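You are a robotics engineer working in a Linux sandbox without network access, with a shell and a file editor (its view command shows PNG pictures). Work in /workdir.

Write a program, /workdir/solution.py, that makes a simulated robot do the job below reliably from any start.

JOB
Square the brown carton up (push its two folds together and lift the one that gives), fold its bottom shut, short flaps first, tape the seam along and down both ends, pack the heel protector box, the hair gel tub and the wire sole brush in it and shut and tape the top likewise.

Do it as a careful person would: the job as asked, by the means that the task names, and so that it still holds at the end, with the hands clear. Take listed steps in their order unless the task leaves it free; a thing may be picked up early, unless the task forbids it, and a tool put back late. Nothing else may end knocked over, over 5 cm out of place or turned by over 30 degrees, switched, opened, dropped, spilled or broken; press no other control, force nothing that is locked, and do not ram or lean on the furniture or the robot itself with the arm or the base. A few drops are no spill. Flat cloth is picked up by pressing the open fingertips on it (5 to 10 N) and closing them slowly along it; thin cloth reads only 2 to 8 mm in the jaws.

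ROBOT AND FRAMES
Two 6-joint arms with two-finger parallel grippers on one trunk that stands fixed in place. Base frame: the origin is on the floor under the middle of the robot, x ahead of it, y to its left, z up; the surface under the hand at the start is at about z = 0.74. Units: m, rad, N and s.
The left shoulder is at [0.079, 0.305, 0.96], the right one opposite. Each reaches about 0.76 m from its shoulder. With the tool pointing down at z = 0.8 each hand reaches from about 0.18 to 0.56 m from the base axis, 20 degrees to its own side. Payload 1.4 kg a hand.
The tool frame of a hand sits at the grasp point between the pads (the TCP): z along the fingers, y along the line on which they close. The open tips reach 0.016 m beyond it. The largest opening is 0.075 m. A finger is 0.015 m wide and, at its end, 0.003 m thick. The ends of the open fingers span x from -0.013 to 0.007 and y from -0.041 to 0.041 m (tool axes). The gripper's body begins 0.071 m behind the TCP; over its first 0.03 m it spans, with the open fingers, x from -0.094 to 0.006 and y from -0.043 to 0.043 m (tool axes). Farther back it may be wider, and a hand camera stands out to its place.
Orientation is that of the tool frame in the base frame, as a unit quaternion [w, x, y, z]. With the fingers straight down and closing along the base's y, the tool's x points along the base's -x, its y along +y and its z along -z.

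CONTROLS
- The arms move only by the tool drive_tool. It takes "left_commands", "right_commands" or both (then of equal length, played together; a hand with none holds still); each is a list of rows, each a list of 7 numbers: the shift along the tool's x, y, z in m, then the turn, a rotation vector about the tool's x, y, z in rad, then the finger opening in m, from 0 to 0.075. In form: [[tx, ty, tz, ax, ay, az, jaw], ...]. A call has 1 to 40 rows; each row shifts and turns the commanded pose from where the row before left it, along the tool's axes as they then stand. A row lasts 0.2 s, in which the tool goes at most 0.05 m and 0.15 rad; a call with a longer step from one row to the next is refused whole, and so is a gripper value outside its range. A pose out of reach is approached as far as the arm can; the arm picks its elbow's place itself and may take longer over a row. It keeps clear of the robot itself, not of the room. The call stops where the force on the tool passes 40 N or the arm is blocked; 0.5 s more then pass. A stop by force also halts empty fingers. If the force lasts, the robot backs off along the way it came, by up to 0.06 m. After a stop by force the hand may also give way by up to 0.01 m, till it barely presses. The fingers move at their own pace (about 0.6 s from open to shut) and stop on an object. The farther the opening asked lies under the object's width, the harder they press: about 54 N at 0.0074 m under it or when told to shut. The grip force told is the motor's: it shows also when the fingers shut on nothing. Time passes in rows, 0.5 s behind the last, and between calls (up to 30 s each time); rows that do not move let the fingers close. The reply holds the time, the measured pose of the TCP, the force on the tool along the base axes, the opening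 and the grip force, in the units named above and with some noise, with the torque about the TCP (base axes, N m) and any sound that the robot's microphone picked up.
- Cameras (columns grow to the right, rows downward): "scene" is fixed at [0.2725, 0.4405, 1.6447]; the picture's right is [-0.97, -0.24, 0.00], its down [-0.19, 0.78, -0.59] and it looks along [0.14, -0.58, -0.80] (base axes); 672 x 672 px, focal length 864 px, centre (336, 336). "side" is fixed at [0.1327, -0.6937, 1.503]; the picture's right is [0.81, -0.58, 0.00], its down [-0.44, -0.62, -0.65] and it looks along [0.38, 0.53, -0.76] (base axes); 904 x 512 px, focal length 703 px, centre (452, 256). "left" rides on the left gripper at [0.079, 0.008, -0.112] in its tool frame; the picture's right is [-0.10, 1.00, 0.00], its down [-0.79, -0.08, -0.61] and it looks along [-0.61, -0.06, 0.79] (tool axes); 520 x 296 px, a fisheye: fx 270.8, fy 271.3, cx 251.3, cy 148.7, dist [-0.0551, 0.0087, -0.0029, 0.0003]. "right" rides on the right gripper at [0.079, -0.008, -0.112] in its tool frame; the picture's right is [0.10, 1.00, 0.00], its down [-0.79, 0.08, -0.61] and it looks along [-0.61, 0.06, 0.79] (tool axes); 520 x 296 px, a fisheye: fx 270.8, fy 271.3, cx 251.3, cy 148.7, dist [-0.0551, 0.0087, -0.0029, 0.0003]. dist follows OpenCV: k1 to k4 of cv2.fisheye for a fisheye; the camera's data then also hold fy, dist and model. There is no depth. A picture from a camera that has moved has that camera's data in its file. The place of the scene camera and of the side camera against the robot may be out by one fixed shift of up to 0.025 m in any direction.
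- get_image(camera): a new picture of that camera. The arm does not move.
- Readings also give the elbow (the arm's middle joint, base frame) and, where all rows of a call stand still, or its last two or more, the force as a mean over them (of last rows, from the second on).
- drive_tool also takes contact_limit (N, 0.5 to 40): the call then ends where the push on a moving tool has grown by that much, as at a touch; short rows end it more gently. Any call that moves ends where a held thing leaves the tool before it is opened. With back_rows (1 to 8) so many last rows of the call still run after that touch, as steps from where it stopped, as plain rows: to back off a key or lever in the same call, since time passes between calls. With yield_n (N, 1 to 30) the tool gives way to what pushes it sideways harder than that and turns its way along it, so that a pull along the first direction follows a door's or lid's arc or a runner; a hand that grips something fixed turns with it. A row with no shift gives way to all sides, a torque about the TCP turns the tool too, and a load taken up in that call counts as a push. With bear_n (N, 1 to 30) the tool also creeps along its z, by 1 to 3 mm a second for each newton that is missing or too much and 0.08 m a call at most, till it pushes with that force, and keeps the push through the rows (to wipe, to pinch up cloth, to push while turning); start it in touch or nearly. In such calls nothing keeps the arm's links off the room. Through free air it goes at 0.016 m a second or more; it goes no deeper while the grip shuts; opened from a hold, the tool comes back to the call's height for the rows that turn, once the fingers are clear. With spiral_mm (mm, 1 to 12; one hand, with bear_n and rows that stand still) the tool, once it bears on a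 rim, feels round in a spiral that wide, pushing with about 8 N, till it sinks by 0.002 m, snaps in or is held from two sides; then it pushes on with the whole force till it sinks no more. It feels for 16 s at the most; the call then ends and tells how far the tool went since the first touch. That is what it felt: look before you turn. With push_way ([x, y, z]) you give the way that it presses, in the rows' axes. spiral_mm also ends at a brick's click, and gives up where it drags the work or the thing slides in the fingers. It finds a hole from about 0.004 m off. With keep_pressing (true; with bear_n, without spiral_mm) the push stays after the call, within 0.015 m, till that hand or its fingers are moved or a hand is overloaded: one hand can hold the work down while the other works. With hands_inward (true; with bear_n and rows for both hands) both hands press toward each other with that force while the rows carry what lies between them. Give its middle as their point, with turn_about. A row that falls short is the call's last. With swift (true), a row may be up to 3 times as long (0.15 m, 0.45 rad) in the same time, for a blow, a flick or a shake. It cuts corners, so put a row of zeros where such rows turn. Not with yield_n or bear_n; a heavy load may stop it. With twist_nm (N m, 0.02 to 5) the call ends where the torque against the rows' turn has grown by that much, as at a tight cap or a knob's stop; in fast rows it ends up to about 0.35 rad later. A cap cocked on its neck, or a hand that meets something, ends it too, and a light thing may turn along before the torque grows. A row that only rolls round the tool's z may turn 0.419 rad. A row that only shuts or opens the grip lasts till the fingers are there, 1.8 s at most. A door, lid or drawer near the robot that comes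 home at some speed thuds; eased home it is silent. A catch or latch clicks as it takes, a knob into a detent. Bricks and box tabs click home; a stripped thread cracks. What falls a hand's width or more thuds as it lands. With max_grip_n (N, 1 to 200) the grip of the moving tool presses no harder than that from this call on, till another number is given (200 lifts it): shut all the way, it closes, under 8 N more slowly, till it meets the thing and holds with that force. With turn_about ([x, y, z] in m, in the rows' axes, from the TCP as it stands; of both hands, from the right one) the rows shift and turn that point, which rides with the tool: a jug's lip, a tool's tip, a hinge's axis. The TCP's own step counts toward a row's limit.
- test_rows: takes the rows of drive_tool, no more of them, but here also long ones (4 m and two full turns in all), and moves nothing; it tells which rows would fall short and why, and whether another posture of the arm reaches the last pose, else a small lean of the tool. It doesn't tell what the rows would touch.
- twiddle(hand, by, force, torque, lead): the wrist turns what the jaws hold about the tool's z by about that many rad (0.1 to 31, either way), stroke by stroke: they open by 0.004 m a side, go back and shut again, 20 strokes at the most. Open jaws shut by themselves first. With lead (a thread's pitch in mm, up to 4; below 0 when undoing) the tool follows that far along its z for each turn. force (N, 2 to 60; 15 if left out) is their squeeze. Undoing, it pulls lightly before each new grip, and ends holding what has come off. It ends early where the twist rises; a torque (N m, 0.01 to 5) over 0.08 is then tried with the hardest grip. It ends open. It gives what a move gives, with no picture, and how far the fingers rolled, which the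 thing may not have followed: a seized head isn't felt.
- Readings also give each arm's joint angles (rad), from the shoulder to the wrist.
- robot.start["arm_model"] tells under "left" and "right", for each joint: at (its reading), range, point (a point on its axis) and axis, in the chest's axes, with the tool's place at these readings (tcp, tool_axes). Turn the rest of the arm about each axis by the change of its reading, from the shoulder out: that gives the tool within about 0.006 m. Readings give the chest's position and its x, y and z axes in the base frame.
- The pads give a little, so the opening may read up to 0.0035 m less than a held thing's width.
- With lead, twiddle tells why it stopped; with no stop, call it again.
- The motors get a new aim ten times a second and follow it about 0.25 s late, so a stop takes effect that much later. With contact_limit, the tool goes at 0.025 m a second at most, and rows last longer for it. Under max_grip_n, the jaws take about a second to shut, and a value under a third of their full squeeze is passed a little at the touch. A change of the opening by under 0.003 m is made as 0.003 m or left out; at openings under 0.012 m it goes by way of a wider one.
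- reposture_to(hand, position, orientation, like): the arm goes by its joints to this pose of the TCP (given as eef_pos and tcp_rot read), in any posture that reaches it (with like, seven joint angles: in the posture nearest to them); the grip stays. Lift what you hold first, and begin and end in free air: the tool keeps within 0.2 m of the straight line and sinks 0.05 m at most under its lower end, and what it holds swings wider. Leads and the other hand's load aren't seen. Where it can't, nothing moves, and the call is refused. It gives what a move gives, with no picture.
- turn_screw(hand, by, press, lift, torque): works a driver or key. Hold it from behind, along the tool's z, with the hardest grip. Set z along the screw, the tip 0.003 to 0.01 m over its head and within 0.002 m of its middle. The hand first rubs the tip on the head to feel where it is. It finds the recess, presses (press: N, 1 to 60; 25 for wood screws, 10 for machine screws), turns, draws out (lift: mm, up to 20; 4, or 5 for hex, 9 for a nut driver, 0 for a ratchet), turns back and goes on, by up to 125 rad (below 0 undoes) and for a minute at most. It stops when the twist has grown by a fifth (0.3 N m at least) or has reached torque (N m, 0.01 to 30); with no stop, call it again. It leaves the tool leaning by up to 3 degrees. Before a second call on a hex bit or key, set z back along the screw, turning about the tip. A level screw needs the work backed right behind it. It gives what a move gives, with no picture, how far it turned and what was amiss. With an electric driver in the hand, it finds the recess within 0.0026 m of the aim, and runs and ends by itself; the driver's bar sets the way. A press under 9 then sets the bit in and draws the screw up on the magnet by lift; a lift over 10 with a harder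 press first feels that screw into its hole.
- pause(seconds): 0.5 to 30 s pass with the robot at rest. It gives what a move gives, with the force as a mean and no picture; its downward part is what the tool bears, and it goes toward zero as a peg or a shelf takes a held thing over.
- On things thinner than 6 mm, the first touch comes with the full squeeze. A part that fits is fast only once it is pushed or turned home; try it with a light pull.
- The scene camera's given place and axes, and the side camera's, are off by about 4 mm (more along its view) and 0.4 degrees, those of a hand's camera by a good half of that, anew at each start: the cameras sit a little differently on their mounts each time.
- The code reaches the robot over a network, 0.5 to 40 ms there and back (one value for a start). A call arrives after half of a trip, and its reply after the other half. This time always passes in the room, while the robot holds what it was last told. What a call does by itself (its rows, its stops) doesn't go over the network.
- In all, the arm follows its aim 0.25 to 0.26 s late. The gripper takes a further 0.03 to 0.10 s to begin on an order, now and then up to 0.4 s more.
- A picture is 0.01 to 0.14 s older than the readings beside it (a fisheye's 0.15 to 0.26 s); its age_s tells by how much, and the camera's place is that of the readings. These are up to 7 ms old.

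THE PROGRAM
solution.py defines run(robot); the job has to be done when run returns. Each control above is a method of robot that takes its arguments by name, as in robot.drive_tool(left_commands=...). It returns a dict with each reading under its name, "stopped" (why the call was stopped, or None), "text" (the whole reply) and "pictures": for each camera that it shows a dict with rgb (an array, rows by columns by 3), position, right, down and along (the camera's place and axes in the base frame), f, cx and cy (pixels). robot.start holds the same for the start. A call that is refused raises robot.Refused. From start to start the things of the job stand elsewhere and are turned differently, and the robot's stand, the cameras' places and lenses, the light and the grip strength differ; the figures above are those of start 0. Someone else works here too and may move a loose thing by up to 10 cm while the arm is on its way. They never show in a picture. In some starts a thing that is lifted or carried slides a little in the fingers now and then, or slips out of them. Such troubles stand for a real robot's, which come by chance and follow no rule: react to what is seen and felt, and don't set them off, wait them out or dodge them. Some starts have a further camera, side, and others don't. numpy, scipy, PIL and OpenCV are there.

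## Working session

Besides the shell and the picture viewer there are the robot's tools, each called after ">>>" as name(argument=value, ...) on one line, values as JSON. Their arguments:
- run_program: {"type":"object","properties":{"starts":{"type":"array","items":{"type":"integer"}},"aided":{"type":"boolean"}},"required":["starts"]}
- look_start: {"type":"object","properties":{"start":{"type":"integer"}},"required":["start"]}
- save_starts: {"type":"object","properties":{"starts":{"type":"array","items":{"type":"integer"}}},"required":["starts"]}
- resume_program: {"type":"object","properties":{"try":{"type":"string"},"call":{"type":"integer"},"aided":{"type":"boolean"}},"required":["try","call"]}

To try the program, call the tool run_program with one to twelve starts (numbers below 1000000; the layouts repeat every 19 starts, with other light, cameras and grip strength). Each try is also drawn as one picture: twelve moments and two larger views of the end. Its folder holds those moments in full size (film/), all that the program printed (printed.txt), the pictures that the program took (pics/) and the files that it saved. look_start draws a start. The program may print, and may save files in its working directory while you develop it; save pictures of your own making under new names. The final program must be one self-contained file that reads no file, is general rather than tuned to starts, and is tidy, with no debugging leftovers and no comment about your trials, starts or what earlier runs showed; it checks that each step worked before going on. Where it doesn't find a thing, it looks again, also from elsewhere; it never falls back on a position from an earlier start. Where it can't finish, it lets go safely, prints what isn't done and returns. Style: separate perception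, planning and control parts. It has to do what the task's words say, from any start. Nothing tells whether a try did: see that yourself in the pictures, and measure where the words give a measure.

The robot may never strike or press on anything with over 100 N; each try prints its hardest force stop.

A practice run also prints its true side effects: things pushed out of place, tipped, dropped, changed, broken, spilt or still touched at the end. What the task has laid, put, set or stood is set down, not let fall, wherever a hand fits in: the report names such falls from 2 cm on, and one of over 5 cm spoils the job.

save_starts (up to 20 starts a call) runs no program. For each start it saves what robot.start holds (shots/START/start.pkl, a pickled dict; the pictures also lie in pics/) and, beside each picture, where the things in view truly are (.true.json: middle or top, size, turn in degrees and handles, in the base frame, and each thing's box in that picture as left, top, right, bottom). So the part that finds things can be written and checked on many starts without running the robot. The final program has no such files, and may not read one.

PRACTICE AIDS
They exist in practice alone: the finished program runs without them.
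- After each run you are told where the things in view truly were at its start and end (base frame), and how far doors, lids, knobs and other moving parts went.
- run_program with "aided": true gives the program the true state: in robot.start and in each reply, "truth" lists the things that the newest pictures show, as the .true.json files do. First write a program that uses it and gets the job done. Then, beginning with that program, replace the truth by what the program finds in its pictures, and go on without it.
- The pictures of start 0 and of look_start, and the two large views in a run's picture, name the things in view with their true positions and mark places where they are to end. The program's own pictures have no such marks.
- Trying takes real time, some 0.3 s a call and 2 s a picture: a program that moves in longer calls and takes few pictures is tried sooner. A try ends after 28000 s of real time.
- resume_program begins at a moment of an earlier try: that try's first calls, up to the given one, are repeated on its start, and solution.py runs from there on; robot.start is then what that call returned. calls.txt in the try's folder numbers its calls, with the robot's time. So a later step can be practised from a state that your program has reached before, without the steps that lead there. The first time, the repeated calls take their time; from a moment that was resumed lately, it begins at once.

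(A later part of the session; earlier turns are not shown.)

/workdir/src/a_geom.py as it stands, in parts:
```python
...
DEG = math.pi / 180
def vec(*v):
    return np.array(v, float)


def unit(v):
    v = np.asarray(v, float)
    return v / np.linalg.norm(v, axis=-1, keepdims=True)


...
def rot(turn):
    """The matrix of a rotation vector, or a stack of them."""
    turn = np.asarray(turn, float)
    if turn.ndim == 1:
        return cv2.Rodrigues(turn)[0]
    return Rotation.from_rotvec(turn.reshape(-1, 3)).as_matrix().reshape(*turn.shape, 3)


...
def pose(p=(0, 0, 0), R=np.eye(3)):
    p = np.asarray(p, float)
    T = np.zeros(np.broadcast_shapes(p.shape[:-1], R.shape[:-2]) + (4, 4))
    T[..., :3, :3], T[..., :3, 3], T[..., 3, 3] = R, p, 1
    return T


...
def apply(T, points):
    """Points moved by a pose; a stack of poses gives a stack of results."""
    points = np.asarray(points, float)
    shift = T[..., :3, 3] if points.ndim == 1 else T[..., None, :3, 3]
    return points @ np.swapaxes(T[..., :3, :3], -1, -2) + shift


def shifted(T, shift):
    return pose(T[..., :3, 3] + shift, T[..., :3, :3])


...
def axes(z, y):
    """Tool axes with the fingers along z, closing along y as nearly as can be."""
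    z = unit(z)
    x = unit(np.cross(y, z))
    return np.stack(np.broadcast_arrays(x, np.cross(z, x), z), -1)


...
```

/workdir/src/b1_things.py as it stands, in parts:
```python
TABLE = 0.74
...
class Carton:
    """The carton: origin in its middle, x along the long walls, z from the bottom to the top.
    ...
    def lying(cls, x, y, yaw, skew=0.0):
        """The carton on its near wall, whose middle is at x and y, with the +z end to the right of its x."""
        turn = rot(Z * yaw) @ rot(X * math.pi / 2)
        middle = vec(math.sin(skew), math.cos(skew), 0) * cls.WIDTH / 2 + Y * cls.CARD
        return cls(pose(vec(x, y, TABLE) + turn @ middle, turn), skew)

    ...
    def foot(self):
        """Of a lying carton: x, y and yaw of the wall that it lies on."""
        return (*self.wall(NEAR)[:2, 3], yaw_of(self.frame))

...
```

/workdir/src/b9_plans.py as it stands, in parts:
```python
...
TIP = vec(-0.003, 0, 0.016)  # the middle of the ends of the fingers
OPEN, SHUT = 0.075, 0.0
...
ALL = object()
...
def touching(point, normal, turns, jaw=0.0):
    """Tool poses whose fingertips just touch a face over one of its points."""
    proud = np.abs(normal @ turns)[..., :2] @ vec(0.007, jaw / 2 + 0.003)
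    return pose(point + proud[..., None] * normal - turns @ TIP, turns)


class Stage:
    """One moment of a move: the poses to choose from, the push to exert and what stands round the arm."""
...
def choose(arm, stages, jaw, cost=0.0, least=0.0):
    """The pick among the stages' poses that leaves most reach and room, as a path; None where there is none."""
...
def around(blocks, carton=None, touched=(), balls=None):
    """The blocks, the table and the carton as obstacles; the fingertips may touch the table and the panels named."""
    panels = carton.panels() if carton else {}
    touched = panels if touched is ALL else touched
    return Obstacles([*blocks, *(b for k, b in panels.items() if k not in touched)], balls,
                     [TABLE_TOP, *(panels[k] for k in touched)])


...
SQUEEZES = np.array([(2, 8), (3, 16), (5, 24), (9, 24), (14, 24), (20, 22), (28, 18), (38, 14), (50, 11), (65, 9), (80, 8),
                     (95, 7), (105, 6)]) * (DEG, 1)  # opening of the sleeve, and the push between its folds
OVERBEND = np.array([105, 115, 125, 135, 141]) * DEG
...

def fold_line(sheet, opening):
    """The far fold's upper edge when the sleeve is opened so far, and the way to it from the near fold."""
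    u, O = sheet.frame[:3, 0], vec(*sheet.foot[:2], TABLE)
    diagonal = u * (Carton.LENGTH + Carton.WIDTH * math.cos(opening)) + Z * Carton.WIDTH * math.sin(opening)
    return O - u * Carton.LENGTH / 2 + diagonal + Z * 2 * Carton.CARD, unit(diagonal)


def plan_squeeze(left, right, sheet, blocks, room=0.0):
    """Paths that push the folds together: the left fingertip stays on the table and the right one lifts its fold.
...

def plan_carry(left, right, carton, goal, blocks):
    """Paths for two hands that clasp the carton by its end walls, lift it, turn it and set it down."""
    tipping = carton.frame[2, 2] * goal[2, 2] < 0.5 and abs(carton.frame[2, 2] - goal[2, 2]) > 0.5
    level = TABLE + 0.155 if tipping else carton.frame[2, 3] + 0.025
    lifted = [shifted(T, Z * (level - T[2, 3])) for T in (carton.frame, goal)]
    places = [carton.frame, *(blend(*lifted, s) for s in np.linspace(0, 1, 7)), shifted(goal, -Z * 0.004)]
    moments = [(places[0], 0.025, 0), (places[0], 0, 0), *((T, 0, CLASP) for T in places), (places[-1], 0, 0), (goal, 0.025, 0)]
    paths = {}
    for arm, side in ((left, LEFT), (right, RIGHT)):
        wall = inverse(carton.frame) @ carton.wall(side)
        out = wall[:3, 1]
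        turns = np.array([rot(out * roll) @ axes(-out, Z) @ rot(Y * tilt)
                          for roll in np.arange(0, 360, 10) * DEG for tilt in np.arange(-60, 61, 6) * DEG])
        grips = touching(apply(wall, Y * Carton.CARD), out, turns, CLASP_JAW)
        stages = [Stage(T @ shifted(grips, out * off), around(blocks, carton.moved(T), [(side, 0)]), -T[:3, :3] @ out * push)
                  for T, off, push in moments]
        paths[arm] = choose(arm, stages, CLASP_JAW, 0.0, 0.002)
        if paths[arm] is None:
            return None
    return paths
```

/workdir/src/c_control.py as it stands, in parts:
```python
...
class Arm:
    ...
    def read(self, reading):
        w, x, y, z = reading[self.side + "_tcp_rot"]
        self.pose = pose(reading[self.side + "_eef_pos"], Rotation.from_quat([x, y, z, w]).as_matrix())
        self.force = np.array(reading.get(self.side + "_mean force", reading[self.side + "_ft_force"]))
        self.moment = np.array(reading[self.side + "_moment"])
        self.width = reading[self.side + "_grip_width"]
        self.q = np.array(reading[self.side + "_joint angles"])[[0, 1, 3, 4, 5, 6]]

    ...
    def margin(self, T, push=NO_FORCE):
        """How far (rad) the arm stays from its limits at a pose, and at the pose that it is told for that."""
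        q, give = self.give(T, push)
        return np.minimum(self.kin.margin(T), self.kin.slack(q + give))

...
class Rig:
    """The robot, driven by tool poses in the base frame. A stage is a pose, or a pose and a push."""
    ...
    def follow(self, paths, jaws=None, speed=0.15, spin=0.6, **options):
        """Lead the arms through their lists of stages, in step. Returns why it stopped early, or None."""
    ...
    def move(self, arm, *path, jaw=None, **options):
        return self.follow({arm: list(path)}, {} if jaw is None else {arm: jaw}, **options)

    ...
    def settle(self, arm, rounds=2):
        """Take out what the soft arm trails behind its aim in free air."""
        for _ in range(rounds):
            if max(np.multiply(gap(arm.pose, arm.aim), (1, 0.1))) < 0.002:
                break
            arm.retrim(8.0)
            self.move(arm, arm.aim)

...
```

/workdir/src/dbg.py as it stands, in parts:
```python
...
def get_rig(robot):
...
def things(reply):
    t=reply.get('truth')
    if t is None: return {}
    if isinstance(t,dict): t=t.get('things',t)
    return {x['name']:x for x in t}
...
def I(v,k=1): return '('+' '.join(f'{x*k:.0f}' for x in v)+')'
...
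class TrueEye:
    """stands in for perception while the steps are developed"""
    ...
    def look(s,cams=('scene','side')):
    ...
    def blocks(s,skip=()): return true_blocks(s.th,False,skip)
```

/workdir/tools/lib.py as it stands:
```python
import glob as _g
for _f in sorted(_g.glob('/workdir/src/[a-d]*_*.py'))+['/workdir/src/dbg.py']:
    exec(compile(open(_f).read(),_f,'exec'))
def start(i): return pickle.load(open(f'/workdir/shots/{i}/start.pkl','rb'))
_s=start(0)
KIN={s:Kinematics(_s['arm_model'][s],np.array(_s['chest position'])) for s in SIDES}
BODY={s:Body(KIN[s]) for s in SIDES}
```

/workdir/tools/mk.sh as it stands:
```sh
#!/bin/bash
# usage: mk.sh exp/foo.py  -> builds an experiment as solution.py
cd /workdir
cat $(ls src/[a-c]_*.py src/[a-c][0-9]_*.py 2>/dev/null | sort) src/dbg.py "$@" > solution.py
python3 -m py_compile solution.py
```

View /workdir/tmp/a.png

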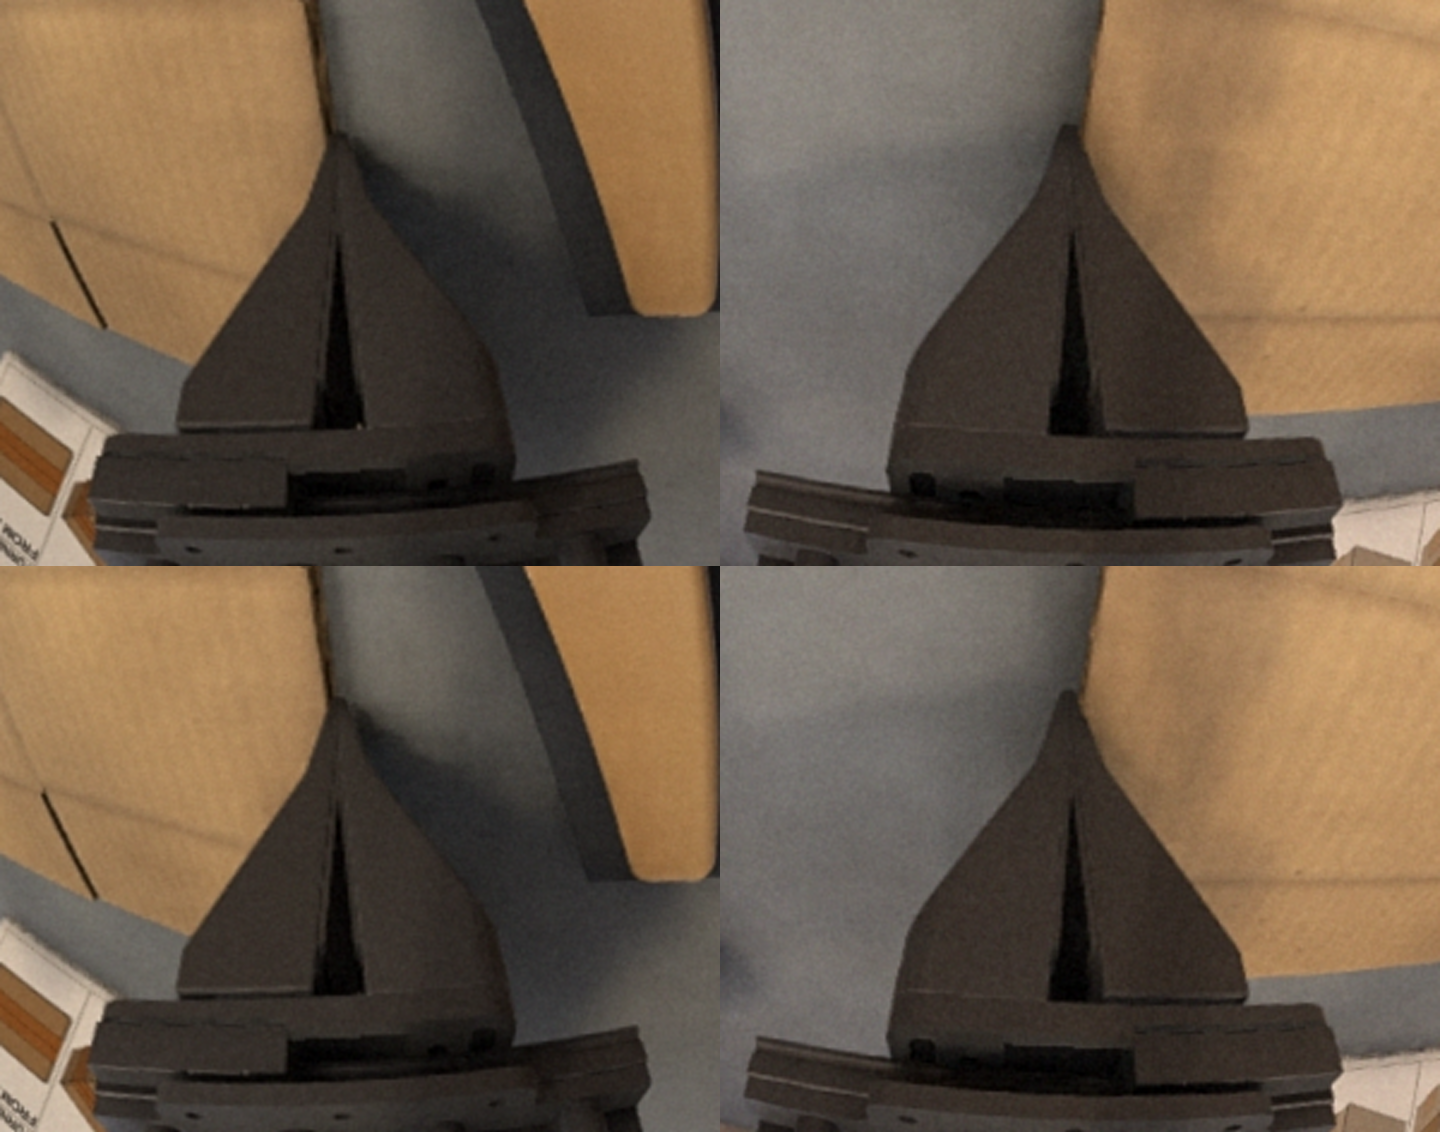

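```bash
cd /workdir
python3 - <<'E'
p='/workdir/src/b9_plans.py'; s=open(p).read()
i=s.index('def fold_line'); j=s.index('def plan_carry')
s=s[:i]+'''def plan_squeeze(left, right, sheet, blocks, gauge, room=0.0, lean=30 * DEG):
    """Paths that push the folds together: the left fingertip stays on the table and the right one lifts its fold.

    A fold gives only if it is pushed at the height of its crease. Both hands lean outward with one finger on the table,
    so that the edge of the other finger is at that height; gauge is the opening of the right hand for this. The right
    one goes on alone till the sleeve is bent so far over that it springs back to square, and then lets it come up.
    """
    u = sheet.frame[:3, 0]
    v = np.cross(Z, u)
    near_fold = vec(*sheet.foot[:2], TABLE + Carton.CARD) - u * Carton.LENGTH / 2
    signs = np.array([1, -1])

    def wall(opening):
        return u * math.cos(opening) + Z * math.sin(opening)

    def diagonal(opening):
        return u * Carton.LENGTH + wall(opening) * Carton.WIDTH

    def stage(edge, slant, jaw, opening, push):
        turns = rot(v * slant) @ axes(-Z, np.outer(signs, u))
        to_edge = TIP - np.sign(slant) * np.outer(signs, Y) * (jaw / 2 + 0.003)
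        sleeve = Carton.lying(*sheet.foot, math.pi / 2 - opening)
        return Stage(pose(edge - (turns @ to_edge[..., None])[..., 0], turns), around(blocks, sleeve, ALL), push)

    def far_stage(opening, push, offset=0.0):
        slant = np.interp(opening, (50 * DEG, 135 * DEG), (35 * DEG, 12 * DEG))
        return stage(near_fold + diagonal(opening) + offset, slant, gauge, opening, push)

    flat = SQUEEZES[0, 0]
    stages = [stage(near_fold + Z * h - u * 0.016, -lean, SHUT, flat, -Z * push) for h, push in ((0.04, 0), (0, 3))]
    stages += [stage(near_fold, -lean, SHUT, min(a, 85 * DEG), unit(diagonal(a)) @ u * u * push - Z * 3) for a, push in SQUEEZES]
    near = choose(left, stages, SHUT, 0.0, room)
    stages = [far_stage(flat, -Z * push, Z * h + u * 0.016) for h, push in ((0.04, 0), (0, 3))]
    stages += [far_stage(a, -unit(diagonal(a)) * push - Z * 3 * (a == flat)) for a, push in SQUEEZES]
    stages += [far_stage(a, -wall(a) * 6 + np.cross(wall(a), v) * 4.5) for a in OVERBEND]
    stages += [far_stage(a * DEG, -wall(a * DEG) * push, Z * h) for a, push, h in ((120, 3, 0), (100, 1, 0.003), (85, 0, 0.01))]
    far = choose(right, stages, gauge, 0.0, room)
    return None if near is None or far is None else {left: near, right: far}


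'''+s[j:]
open(p,'w').write(s)
E
cat > exp/s2.py <<'E'
def cut(paths,i,j=None): return {a:p[i:j] for a,p in paths.items()}
def run(robot):
    rig=get_rig(robot); L,R=rig.arms; eye=TrueEye(rig); c=eye.look()
    def W(): 
        th=things(rig.robot.get_image(camera='left')); w=th.get('brown carton left wall'); return w['now'] if w else -1
    for lean,g in ((30,0.009),(30,0.012),(30,0.006),(30,0.015),(30,0.003),(22,0.009),(22,0.012),(38,0.009),(38,0.012)):
        p=plan_squeeze(L,R,c,eye.blocks(),g,-0.02,lean*DEG)
        rig.follow(cut(p,0,1),{L:SHUT,R:g},speed=0.1); rig.settle(L); rig.settle(R)
        rig.follow(cut(p,1,3),speed=0.06); zs=I([(apply(a.pose,TIP)-apply(a.aim,TIP))[2] for a in (L,R)],1000); w0=R.width
        out=[]
        for i in (3,4,5,6): rig.follow(cut(p,i,i+1),speed=0.06); out.append(W())
        rig.follow({a:[q[3],q[2][0],q[1][0],q[0]] for a,q in p.items()},speed=0.08); c=eye.look(('scene',))
        print(lean,g,'z',zs,'w',w0,out,'after',round(90-c.skew/DEG,1),I(c.foot[:2],1000),round(c.foot[2]/DEG))
        if c.skew<87.5*DEG:
            T=touching(apply(c.frame,[0.03,0.008,0]),Z,R.aim[:3,:3]); rig.move(R,shifted(T,Z*0.04),(T,-Z*8),shifted(T,Z*0.04)); c=eye.look(('scene',)); print('   flat',round(90-c.skew/DEG,1))
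        c=Carton.lying(*c.foot,88*DEG)
E
tools/mk.sh exp/s2.py
```

```text
(no output)
```

>>> resume_program(try="043_start0", call=19, aided=true)

```text
start 0: the program crashed; ended at 85 s after 57 calls; force stops 0; side effects: none; picture: runs/045_start0/film.png
truly, at the start (base frame, m): brown carton middle [0.43, -0.27, 0.742], turned -58.0 degrees; heel protector box middle [0.326, 0.103, 0.764], turned -165.0 degrees; brown carton inside top [0.394, -0.292, 0.808], turned -58.0 degrees; hair gel tub middle [0.406, 0.044, 0.766], turned -168.0 degrees; wire sole brush middle [0.383, -0.042, 0.761], turned -171.0 degrees; brown carton front bottom flap middle [0.361, -0.312, 0.742], turned to 0.0 degrees (shut 90.0, open 0.0); brown carton left bottom flap middle [0.346, -0.28, 0.748], turned to 0.0 degrees (shut 90.0, open 0.0); brown carton back bottom flap middle [0.429, -0.423, 0.75], turned to 0.0 degrees (shut 90.0, open 0.0); brown carton left wall middle [0.412, -0.24, 0.748], turned to 2.0 degrees (shut 90.0, open 0.0); brown carton back wall middle [0.498, -0.381, 0.75], turned to 178.0 degrees (shut 90.0, open 0.0); brown carton left top flap middle [0.478, -0.199, 0.748], turned to 0.0 degrees (shut 90.0, open 0.0); brown carton front top flap middle [0.499, -0.227, 0.742], turned to 0.0 degrees (shut 90.0, open 0.0); brown carton back top flap middle [0.567, -0.338, 0.75], turned to 0.0 degrees (shut 90.0, open 0.0); red tape gun middle [0.46, -0.673, 0.769], turned 5.0 degrees; goods board middle [0.366, 0.038, 0.744], turned -168.0 degrees; carton leaflet middle [0.785, -0.317, 0.873], turned -107.0 degrees
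truly, at the end (base frame, m): brown carton middle [0.422, -0.222, 0.742], turned -101.0 degrees; heel protector box middle [0.326, 0.103, 0.764], turned -165.0 degrees; brown carton inside top [0.38, -0.214, 0.808], turned -101.0 degrees; hair gel tub middle [0.406, 0.044, 0.766], turned -168.0 degrees; wire sole brush middle [0.383, -0.042, 0.761], turned -171.0 degrees; brown carton right wall middle [0.391, -0.385, 0.744], turned to 2.1 degrees (shut 90.0, open 0.0); brown carton back wall middle [0.398, -0.35, 0.75], turned to 177.9 degrees (shut 90.0, open 0.0); brown carton right bottom flap middle [0.315, -0.37, 0.744], turned to 0.0 degrees (shut 90.0, open 0.0); brown carton left wall middle [0.428, -0.188, 0.748], turned to 2.1 degrees (shut 90.0, open 0.0); brown carton left bottom flap middle [0.352, -0.173, 0.748], turned to -0.0 degrees (shut 90.0, open 0.0); brown carton back bottom flap middle [0.318, -0.335, 0.75], turned to 0.5 degrees (shut 90.0, open 0.0); brown carton back top flap middle [0.478, -0.365, 0.75], turned to 0.0 degrees (shut 90.0, open 0.0); brown carton left top flap middle [0.504, -0.202, 0.748], turned to -0.5 degrees (shut 90.0, open 0.0); goods board middle [0.366, 0.038, 0.744], turned -168.0 degrees; brown carton front bottom flap middle [0.342, -0.207, 0.742], turned to 0.1 degrees (shut 90.0, open 0.0); brown carton front top flap middle [0.502, -0.237, 0.742], turned to 0.9 degrees (shut 90.0, open 0.0)
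truly, parts that move: brown carton front bottom flap turns from 90 (shut) to 0 (open) degrees: 0 at the start, 0 to 0.1 on the way, 0.1 at the end; brown carton left bottom flap turns from 90 (shut) to 0 (open) degrees: 0 at the start, 0 to 0 on the way, -0 at the end; brown carton back bottom flap turns from 90 (shut) to 0 (open) degrees: 0 at the start, 0 to 0.6 on the way, 0.5 at the end; brown carton left wall turns from 90 (shut) to 0 (open) degrees: 2 at the start, 2 to 17.8 on the way, 2.1 at the end; brown carton back wall turns from 90 (shut) to 0 (open) degrees: 178 at the start, 162.2 to 178 on the way, 177.9 at the end; brown carton left top flap turns from 90 (shut) to 0 (open) degrees: 0 at the start, -0.5 to 0.4 on the way, -0.5 at the end; brown carton front top flap turns from 90 (shut) to 0 (open) degrees: 0 at the start, 0 to 0.9 on the way, 0.9 at the end; brown carton back top flap turns from 90 (shut) to 0 (open) degrees: 0 at the start, 0 to 0 on the way, 0 at the end
resume at [29.3     0.442  -0.0823  0.7983  0.3765 -0.4562  0.7949] nearest 0.00024494897427829084
30 0.009 z (6 1) w 0.0094 [2.0, 4.5, 8.0, 14.7] after 2.0 (423 -205) -100
30 0.012 z (8 2) w 0.0125 [2.0, 2.8, 5.0, 10.1] after 2.0 (422 -207) -100
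30 0.006 z (6 -1) w 0.0047 [4.7, 8.2, 12.0, 17.8] after 4.3 (423 -203) -100
   flat 2.0
30 0.015 z (6 4) w 0.0137 [2.0, 2.0, 2.0, 2.0] after 2.1 (422 -222) -101
Traceback (most recent call last):
  File "solution.py", line 1004, in run
    rig.follow(cut(p,0,1),{L:SHUT,R:g},speed=0.1); rig.settle(L); rig.settle(R)
               ~~~^^^^^^^
  File "solution.py", line 997, in cut
    def cut(paths,i,j=None): return {a:p[i:j] for a,p in paths.items()}
                                                         ^^^^^^^^^^^
AttributeError: 'NoneType' object has no attribute 'items'
```

```bash
cd /workdir; python3 - <<'E'
p='exp/s2.py'; s=open(p).read()
s=s.replace("((30,0.009),(30,0.012),(30,0.006),(30,0.015),(30,0.003),(22,0.009),(22,0.012),(38,0.009),(38,0.012))","((30,0.0),(30,0.004),(22,0.006),(22,0.0),(38,0.006),(38,0.0),(15,0.006),(30,0.007),(26,0.004))")
s=s.replace("rig=get_rig(robot);","global OVERBEND,SQUEEZES; OVERBEND=OVERBEND[:0]; rig=get_rig(robot);")
s=s.replace("        rig.follow(cut(p,0,1)","        if p is None: print('none',L.note,R.note); continue\n        rig.follow(cut(p,0,1)")
open(p,'w').write(s)
E
cat > tmp/t.py <<'E'
exec(open('/workdir/tools/lib.py').read())
class Rb: start=start(15)
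rig=Rig(Rb); L,R=rig.arms
_ch=choose
def choose(arm,stages,*a):
    m=np.array([arm.margin(s.poses,s.push) for s in stages]); k=m.min(0).argmax(); arm.info=f'{m[:,k].min():5.2f}@{m[:,k].argmin():2d}'
for yaw in (-80,-90,-100,-110):
  for x in (0.40,0.44,0.48):
    s=''
    for y in (-0.24,-0.18,-0.12):
        plan_squeeze(L,R,Carton.lying(x,y,yaw*DEG,88*DEG),[],0.006); s+=f' | {L.info} {R.info}'
    print(yaw,x,s)
E
python3 tmp/t.py; tools/mk.sh exp/s2.py
```

```text
-80 0.4  |  0.96@ 4 -0.95@19 |  1.04@ 4 -0.19@ 6 |  0.97@ 4  0.05@ 6
-80 0.44  |  0.76@ 4 -0.95@19 |  1.01@ 4 -1.08@18 |  0.93@ 4 -0.14@ 6
-80 0.48  |  0.43@ 4 -1.59@ 0 |  0.79@ 4 -1.08@18 |  0.91@ 4 -1.08@16
-90 0.4  |  0.75@ 4 -0.13@ 6 |  0.90@ 4  0.12@ 6 |  0.84@ 4  0.36@ 6
-90 0.44  |  0.40@ 4 -0.47@ 0 |  0.78@ 4  0.02@ 6 |  0.82@ 4  0.27@ 6
-90 0.48  | -0.35@ 4 -1.06@18 |  0.39@ 4 -0.39@ 0 |  0.71@ 4  0.13@ 6
-100 0.4  |  0.32@ 4  0.15@ 6 |  0.75@ 4  0.39@ 6 |  0.75@ 4  0.60@ 4
-100 0.44  | -0.53@ 4  0.09@ 6 |  0.32@ 4  0.34@ 6 |  0.64@ 0  0.57@22
-100 0.48  | -0.59@ 4 -0.01@ 6 | -0.69@ 4  0.27@ 6 | -0.12@ 2  0.48@22
-110 0.4  | -0.71@ 4  0.39@ 6 |  0.08@ 2  0.62@ 4 |  0.52@ 0  0.58@ 4
-110 0.44  | -0.77@ 4  0.39@ 6 | -0.87@ 4  0.60@ 4 | -0.44@ 0  0.57@ 4
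-110 0.48  | -0.90@ 2  0.36@ 6 | -0.92@ 4  0.56@22 | -1.03@ 4  0.57@18
```

>>> resume_program(try="043_start0", call=19, aided=true)

```text
start 0: the program ran to its end; ended at 115 s after 87 calls; force stops 2, the hardest at 40 N; side effects: none; picture: runs/046_start0/film.png
truly, at the start (base frame, m): brown carton middle [0.43, -0.27, 0.742], turned -58.0 degrees; heel protector box middle [0.326, 0.103, 0.764], turned -165.0 degrees; brown carton inside top [0.394, -0.292, 0.808], turned -58.0 degrees; hair gel tub middle [0.406, 0.044, 0.766], turned -168.0 degrees; wire sole brush middle [0.383, -0.042, 0.761], turned -171.0 degrees; brown carton front bottom flap middle [0.361, -0.312, 0.742], turned to 0.0 degrees (shut 90.0, open 0.0); brown carton left bottom flap middle [0.346, -0.28, 0.748], turned to 0.0 degrees (shut 90.0, open 0.0); brown carton back bottom flap middle [0.429, -0.423, 0.75], turned to 0.0 degrees (shut 90.0, open 0.0); brown carton left wall middle [0.412, -0.24, 0.748], turned to 2.0 degrees (shut 90.0, open 0.0); brown carton back wall middle [0.498, -0.381, 0.75], turned to 178.0 degrees (shut 90.0, open 0.0); brown carton left top flap middle [0.478, -0.199, 0.748], turned to 0.0 degrees (shut 90.0, open 0.0); brown carton front top flap middle [0.499, -0.227, 0.742], turned to 0.0 degrees (shut 90.0, open 0.0); brown carton back top flap middle [0.567, -0.338, 0.75], turned to 0.0 degrees (shut 90.0, open 0.0); red tape gun middle [0.46, -0.673, 0.769], turned 5.0 degrees; goods board middle [0.366, 0.038, 0.744], turned -168.0 degrees; carton leaflet middle [0.785, -0.317, 0.873], turned -107.0 degrees
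truly, at the end (base frame, m): brown carton middle [0.429, -0.193, 0.742], turned -98.0 degrees; heel protector box middle [0.326, 0.105, 0.764], turned -165.0 degrees; brown carton inside top [0.387, -0.187, 0.808], turned -98.0 degrees; hair gel tub middle [0.405, 0.045, 0.766], turned -168.0 degrees; wire sole brush middle [0.383, -0.04, 0.761], turned -171.0 degrees; brown carton back wall middle [0.41, -0.322, 0.75], turned to 178.0 degrees (shut 90.0, open 0.0); brown carton right wall middle [0.405, -0.356, 0.744], turned to 2.0 degrees (shut 90.0, open 0.0); brown carton left wall middle [0.434, -0.158, 0.748], turned to 2.0 degrees (shut 90.0, open 0.0); brown carton back bottom flap middle [0.329, -0.31, 0.75], turned to 0.5 degrees (shut 90.0, open 0.0); brown carton back top flap middle [0.49, -0.333, 0.75], turned to 0.0 degrees (shut 90.0, open 0.0); brown carton right bottom flap middle [0.328, -0.345, 0.744], turned to 0.0 degrees (shut 90.0, open 0.0); brown carton left bottom flap middle [0.357, -0.147, 0.748], turned to 0.0 degrees (shut 90.0, open 0.0); brown carton left top flap middle [0.51, -0.17, 0.748], turned to 0.3 degrees (shut 90.0, open 0.0); goods board middle [0.366, 0.04, 0.744], turned -168.0 degrees; brown carton front bottom flap middle [0.348, -0.181, 0.742], turned to 0.0 degrees (shut 90.0, open 0.0); brown carton front top flap middle [0.509, -0.205, 0.742], turned to 0.1 degrees (shut 90.0, open 0.0)
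truly, parts that move: brown carton front bottom flap turns from 90 (shut) to 0 (open) degrees: 0 at the start, 0 to 0 on the way, 0 at the end; brown carton left bottom flap turns from 90 (shut) to 0 (open) degrees: 0 at the start, 0 to 0 on the way, 0 at the end; brown carton back bottom flap turns from 90 (shut) to 0 (open) degrees: 0 at the start, 0 to 0.6 on the way, 0.5 at the end; brown carton left wall turns from 90 (shut) to 0 (open) degrees: 2 at the start, 2 to 18.4 on the way, 2 at the end; brown carton back wall turns from 90 (shut) to 0 (open) degrees: 178 at the start, 161.6 to 178 on the way, 178 at the end; brown carton left top flap turns from 90 (shut) to 0 (open) degrees: 0 at the start, 0 to 0.4 on the way, 0.3 at the end; brown carton front top flap turns from 90 (shut) to 0 (open) degrees: 0 at the start, 0 to 0.1 on the way, 0.1 at the end; brown carton back top flap turns from 90 (shut) to 0 (open) degrees: 0 at the start, 0 to 0 on the way, 0 at the end
ft hand): the force on the tool passed its limit at 40 N (the readings are from after the stop); the commanded pose is now the measured one>  <stops so far: 1, the hardest at 40 N>  <stops so far: 1, the hardest at 40 N>  <stops so far: 1, the hardest at 40 N>  <stops so far: 1, the hardest at 40 N>  <stops so far: 1, the hardest at 40 N>30 0.004 z (0 0) w 0.0039 [4.5, 6.7, 9.6, 15.5] after 2.1 (425 -205) -100
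none (0.35, 0.0055, 0.0055) (0.25, 0.0305, 0.0305)
none (0.35, 0.0055, 0.0055) (0.25, 0.034, 0.034)
  <stops so far: 1, the hardest at 40 N>  <stops so far: 1, the hardest at 40 N>  <stops so far: 2, the hardest at 40 N | stopped in row 9 (left hand): the force on the tool passed its limit at 40 N (the readings are from after the stop); the commanded pose is now the measured one>  <stops so far: 2, the hardest at 40 N>  <stops so far: 2, the hardest at 40 N>  <stops so far: 2, the hardest at 40 N>  <stops so far: 2, the hardest at 40 N>  <stops so far: 2, the hardest at 40 N>38 0.006 z (0 0) w 0.0059 [3.6, 6.3, 10.1, 15.1] after 2.4 (427 -203) -99
  <stops so far: 2, the hardest at 40 N>  <stops so far: 2, the hardest at 40 N>  <stops so far: 2, the hardest at 40 N>  <stops so far: 2, the hardest at 40 N>  <stops so far: 2, the hardest at 40 N>  <stops so far: 2, the hardest at 40 N>  <stops so far: 2, the hardest at 40 N>  <stops so far: 2, the hardest at 40 N>  <stops so far: 2, the hardest at 40 N>38 0.0 z (7 -4) w 0.0 [5.5, 8.8, 13.2, 18.4] after 4.7 (428 -199) -100
  <stops so far: 2, the hardest at 40 N>   flat 2.0
none (0.55, -0.0038, -0.0038) (0.27, 0.0305, 0.0305)
  <stops so far: 2, the hardest at 40 N>  <stops so far: 2, the hardest at 40 N>  <stops so far: 2, the hardest at 40 N>  <stops so far: 2, the hardest at 40 N>  <stops so far: 2, the hardest at 40 N>  <stops so far: 2, the hardest at 40 N>  <stops so far: 2, the hardest at 40 N>  <stops so far: 2, the hardest at 40 N>  <stops so far: 2, the hardest at 40 N>30 0.007 z (5 -1) w 0.0055 [3.1, 5.4, 10.1, 16.0] after 2.9 (429 -197) -98
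  <stops so far: 2, the hardest at 40 N>   flat 2.0
  <stops so far: 2, the hardest at 40 N>  <stops so far: 2, the hardest at 40 N>  <stops so far: 2, the hardest at 40 N>  <stops so far: 2, the hardest at 40 N>  <stops so far: 2, the hardest at 40 N>  <stops so far: 2, the hardest at 40 N>  <stops so far: 2, the hardest at 40 N>26 0.004 z (5 -2) w 0.0035 [4.4, 7.3, 11.3, 16.0] after 4.4 (429 -193) -98
  <stops so far: 2, the hardest at 40 N>   flat 2.0
```

```bash
cd /workdir; ls; ls src exp tools tmp; wc -l src/*
```

```text
__pycache__
exp
pics
runs
shots
solution.py
src
start0
states
tmp
tools
exp:
close.py
e1.py
e2.py
e3.py
f1.py
f2.py
f3.py
f4.py
g1.py
g2.py
gun.py
h1.py
p1.py
s1.py
s2.py
t1.py
t2.py
t3.py

src:
a_geom.py
b0_camera.py
b1_things.py
b8_space.py
b9_plans.py
c_control.py
dbg.py

tmp:
a.png
b.png
b1.png
b2.png
gun.png
leaf.png
ov0.png
ov1.png
ov2.png
ov3.png
s.png
side.png
t.py
t2.py

tools:
crop.py
layouts.py
lib.py
mk.sh
overview.py
sheet.py
  170 src/a_geom.py
   62 src/b0_camera.py
   87 src/b1_things.py
  143 src/b8_space.py
  165 src/b9_plans.py
  189 src/c_control.py
  180 src/dbg.py
  996 total
```

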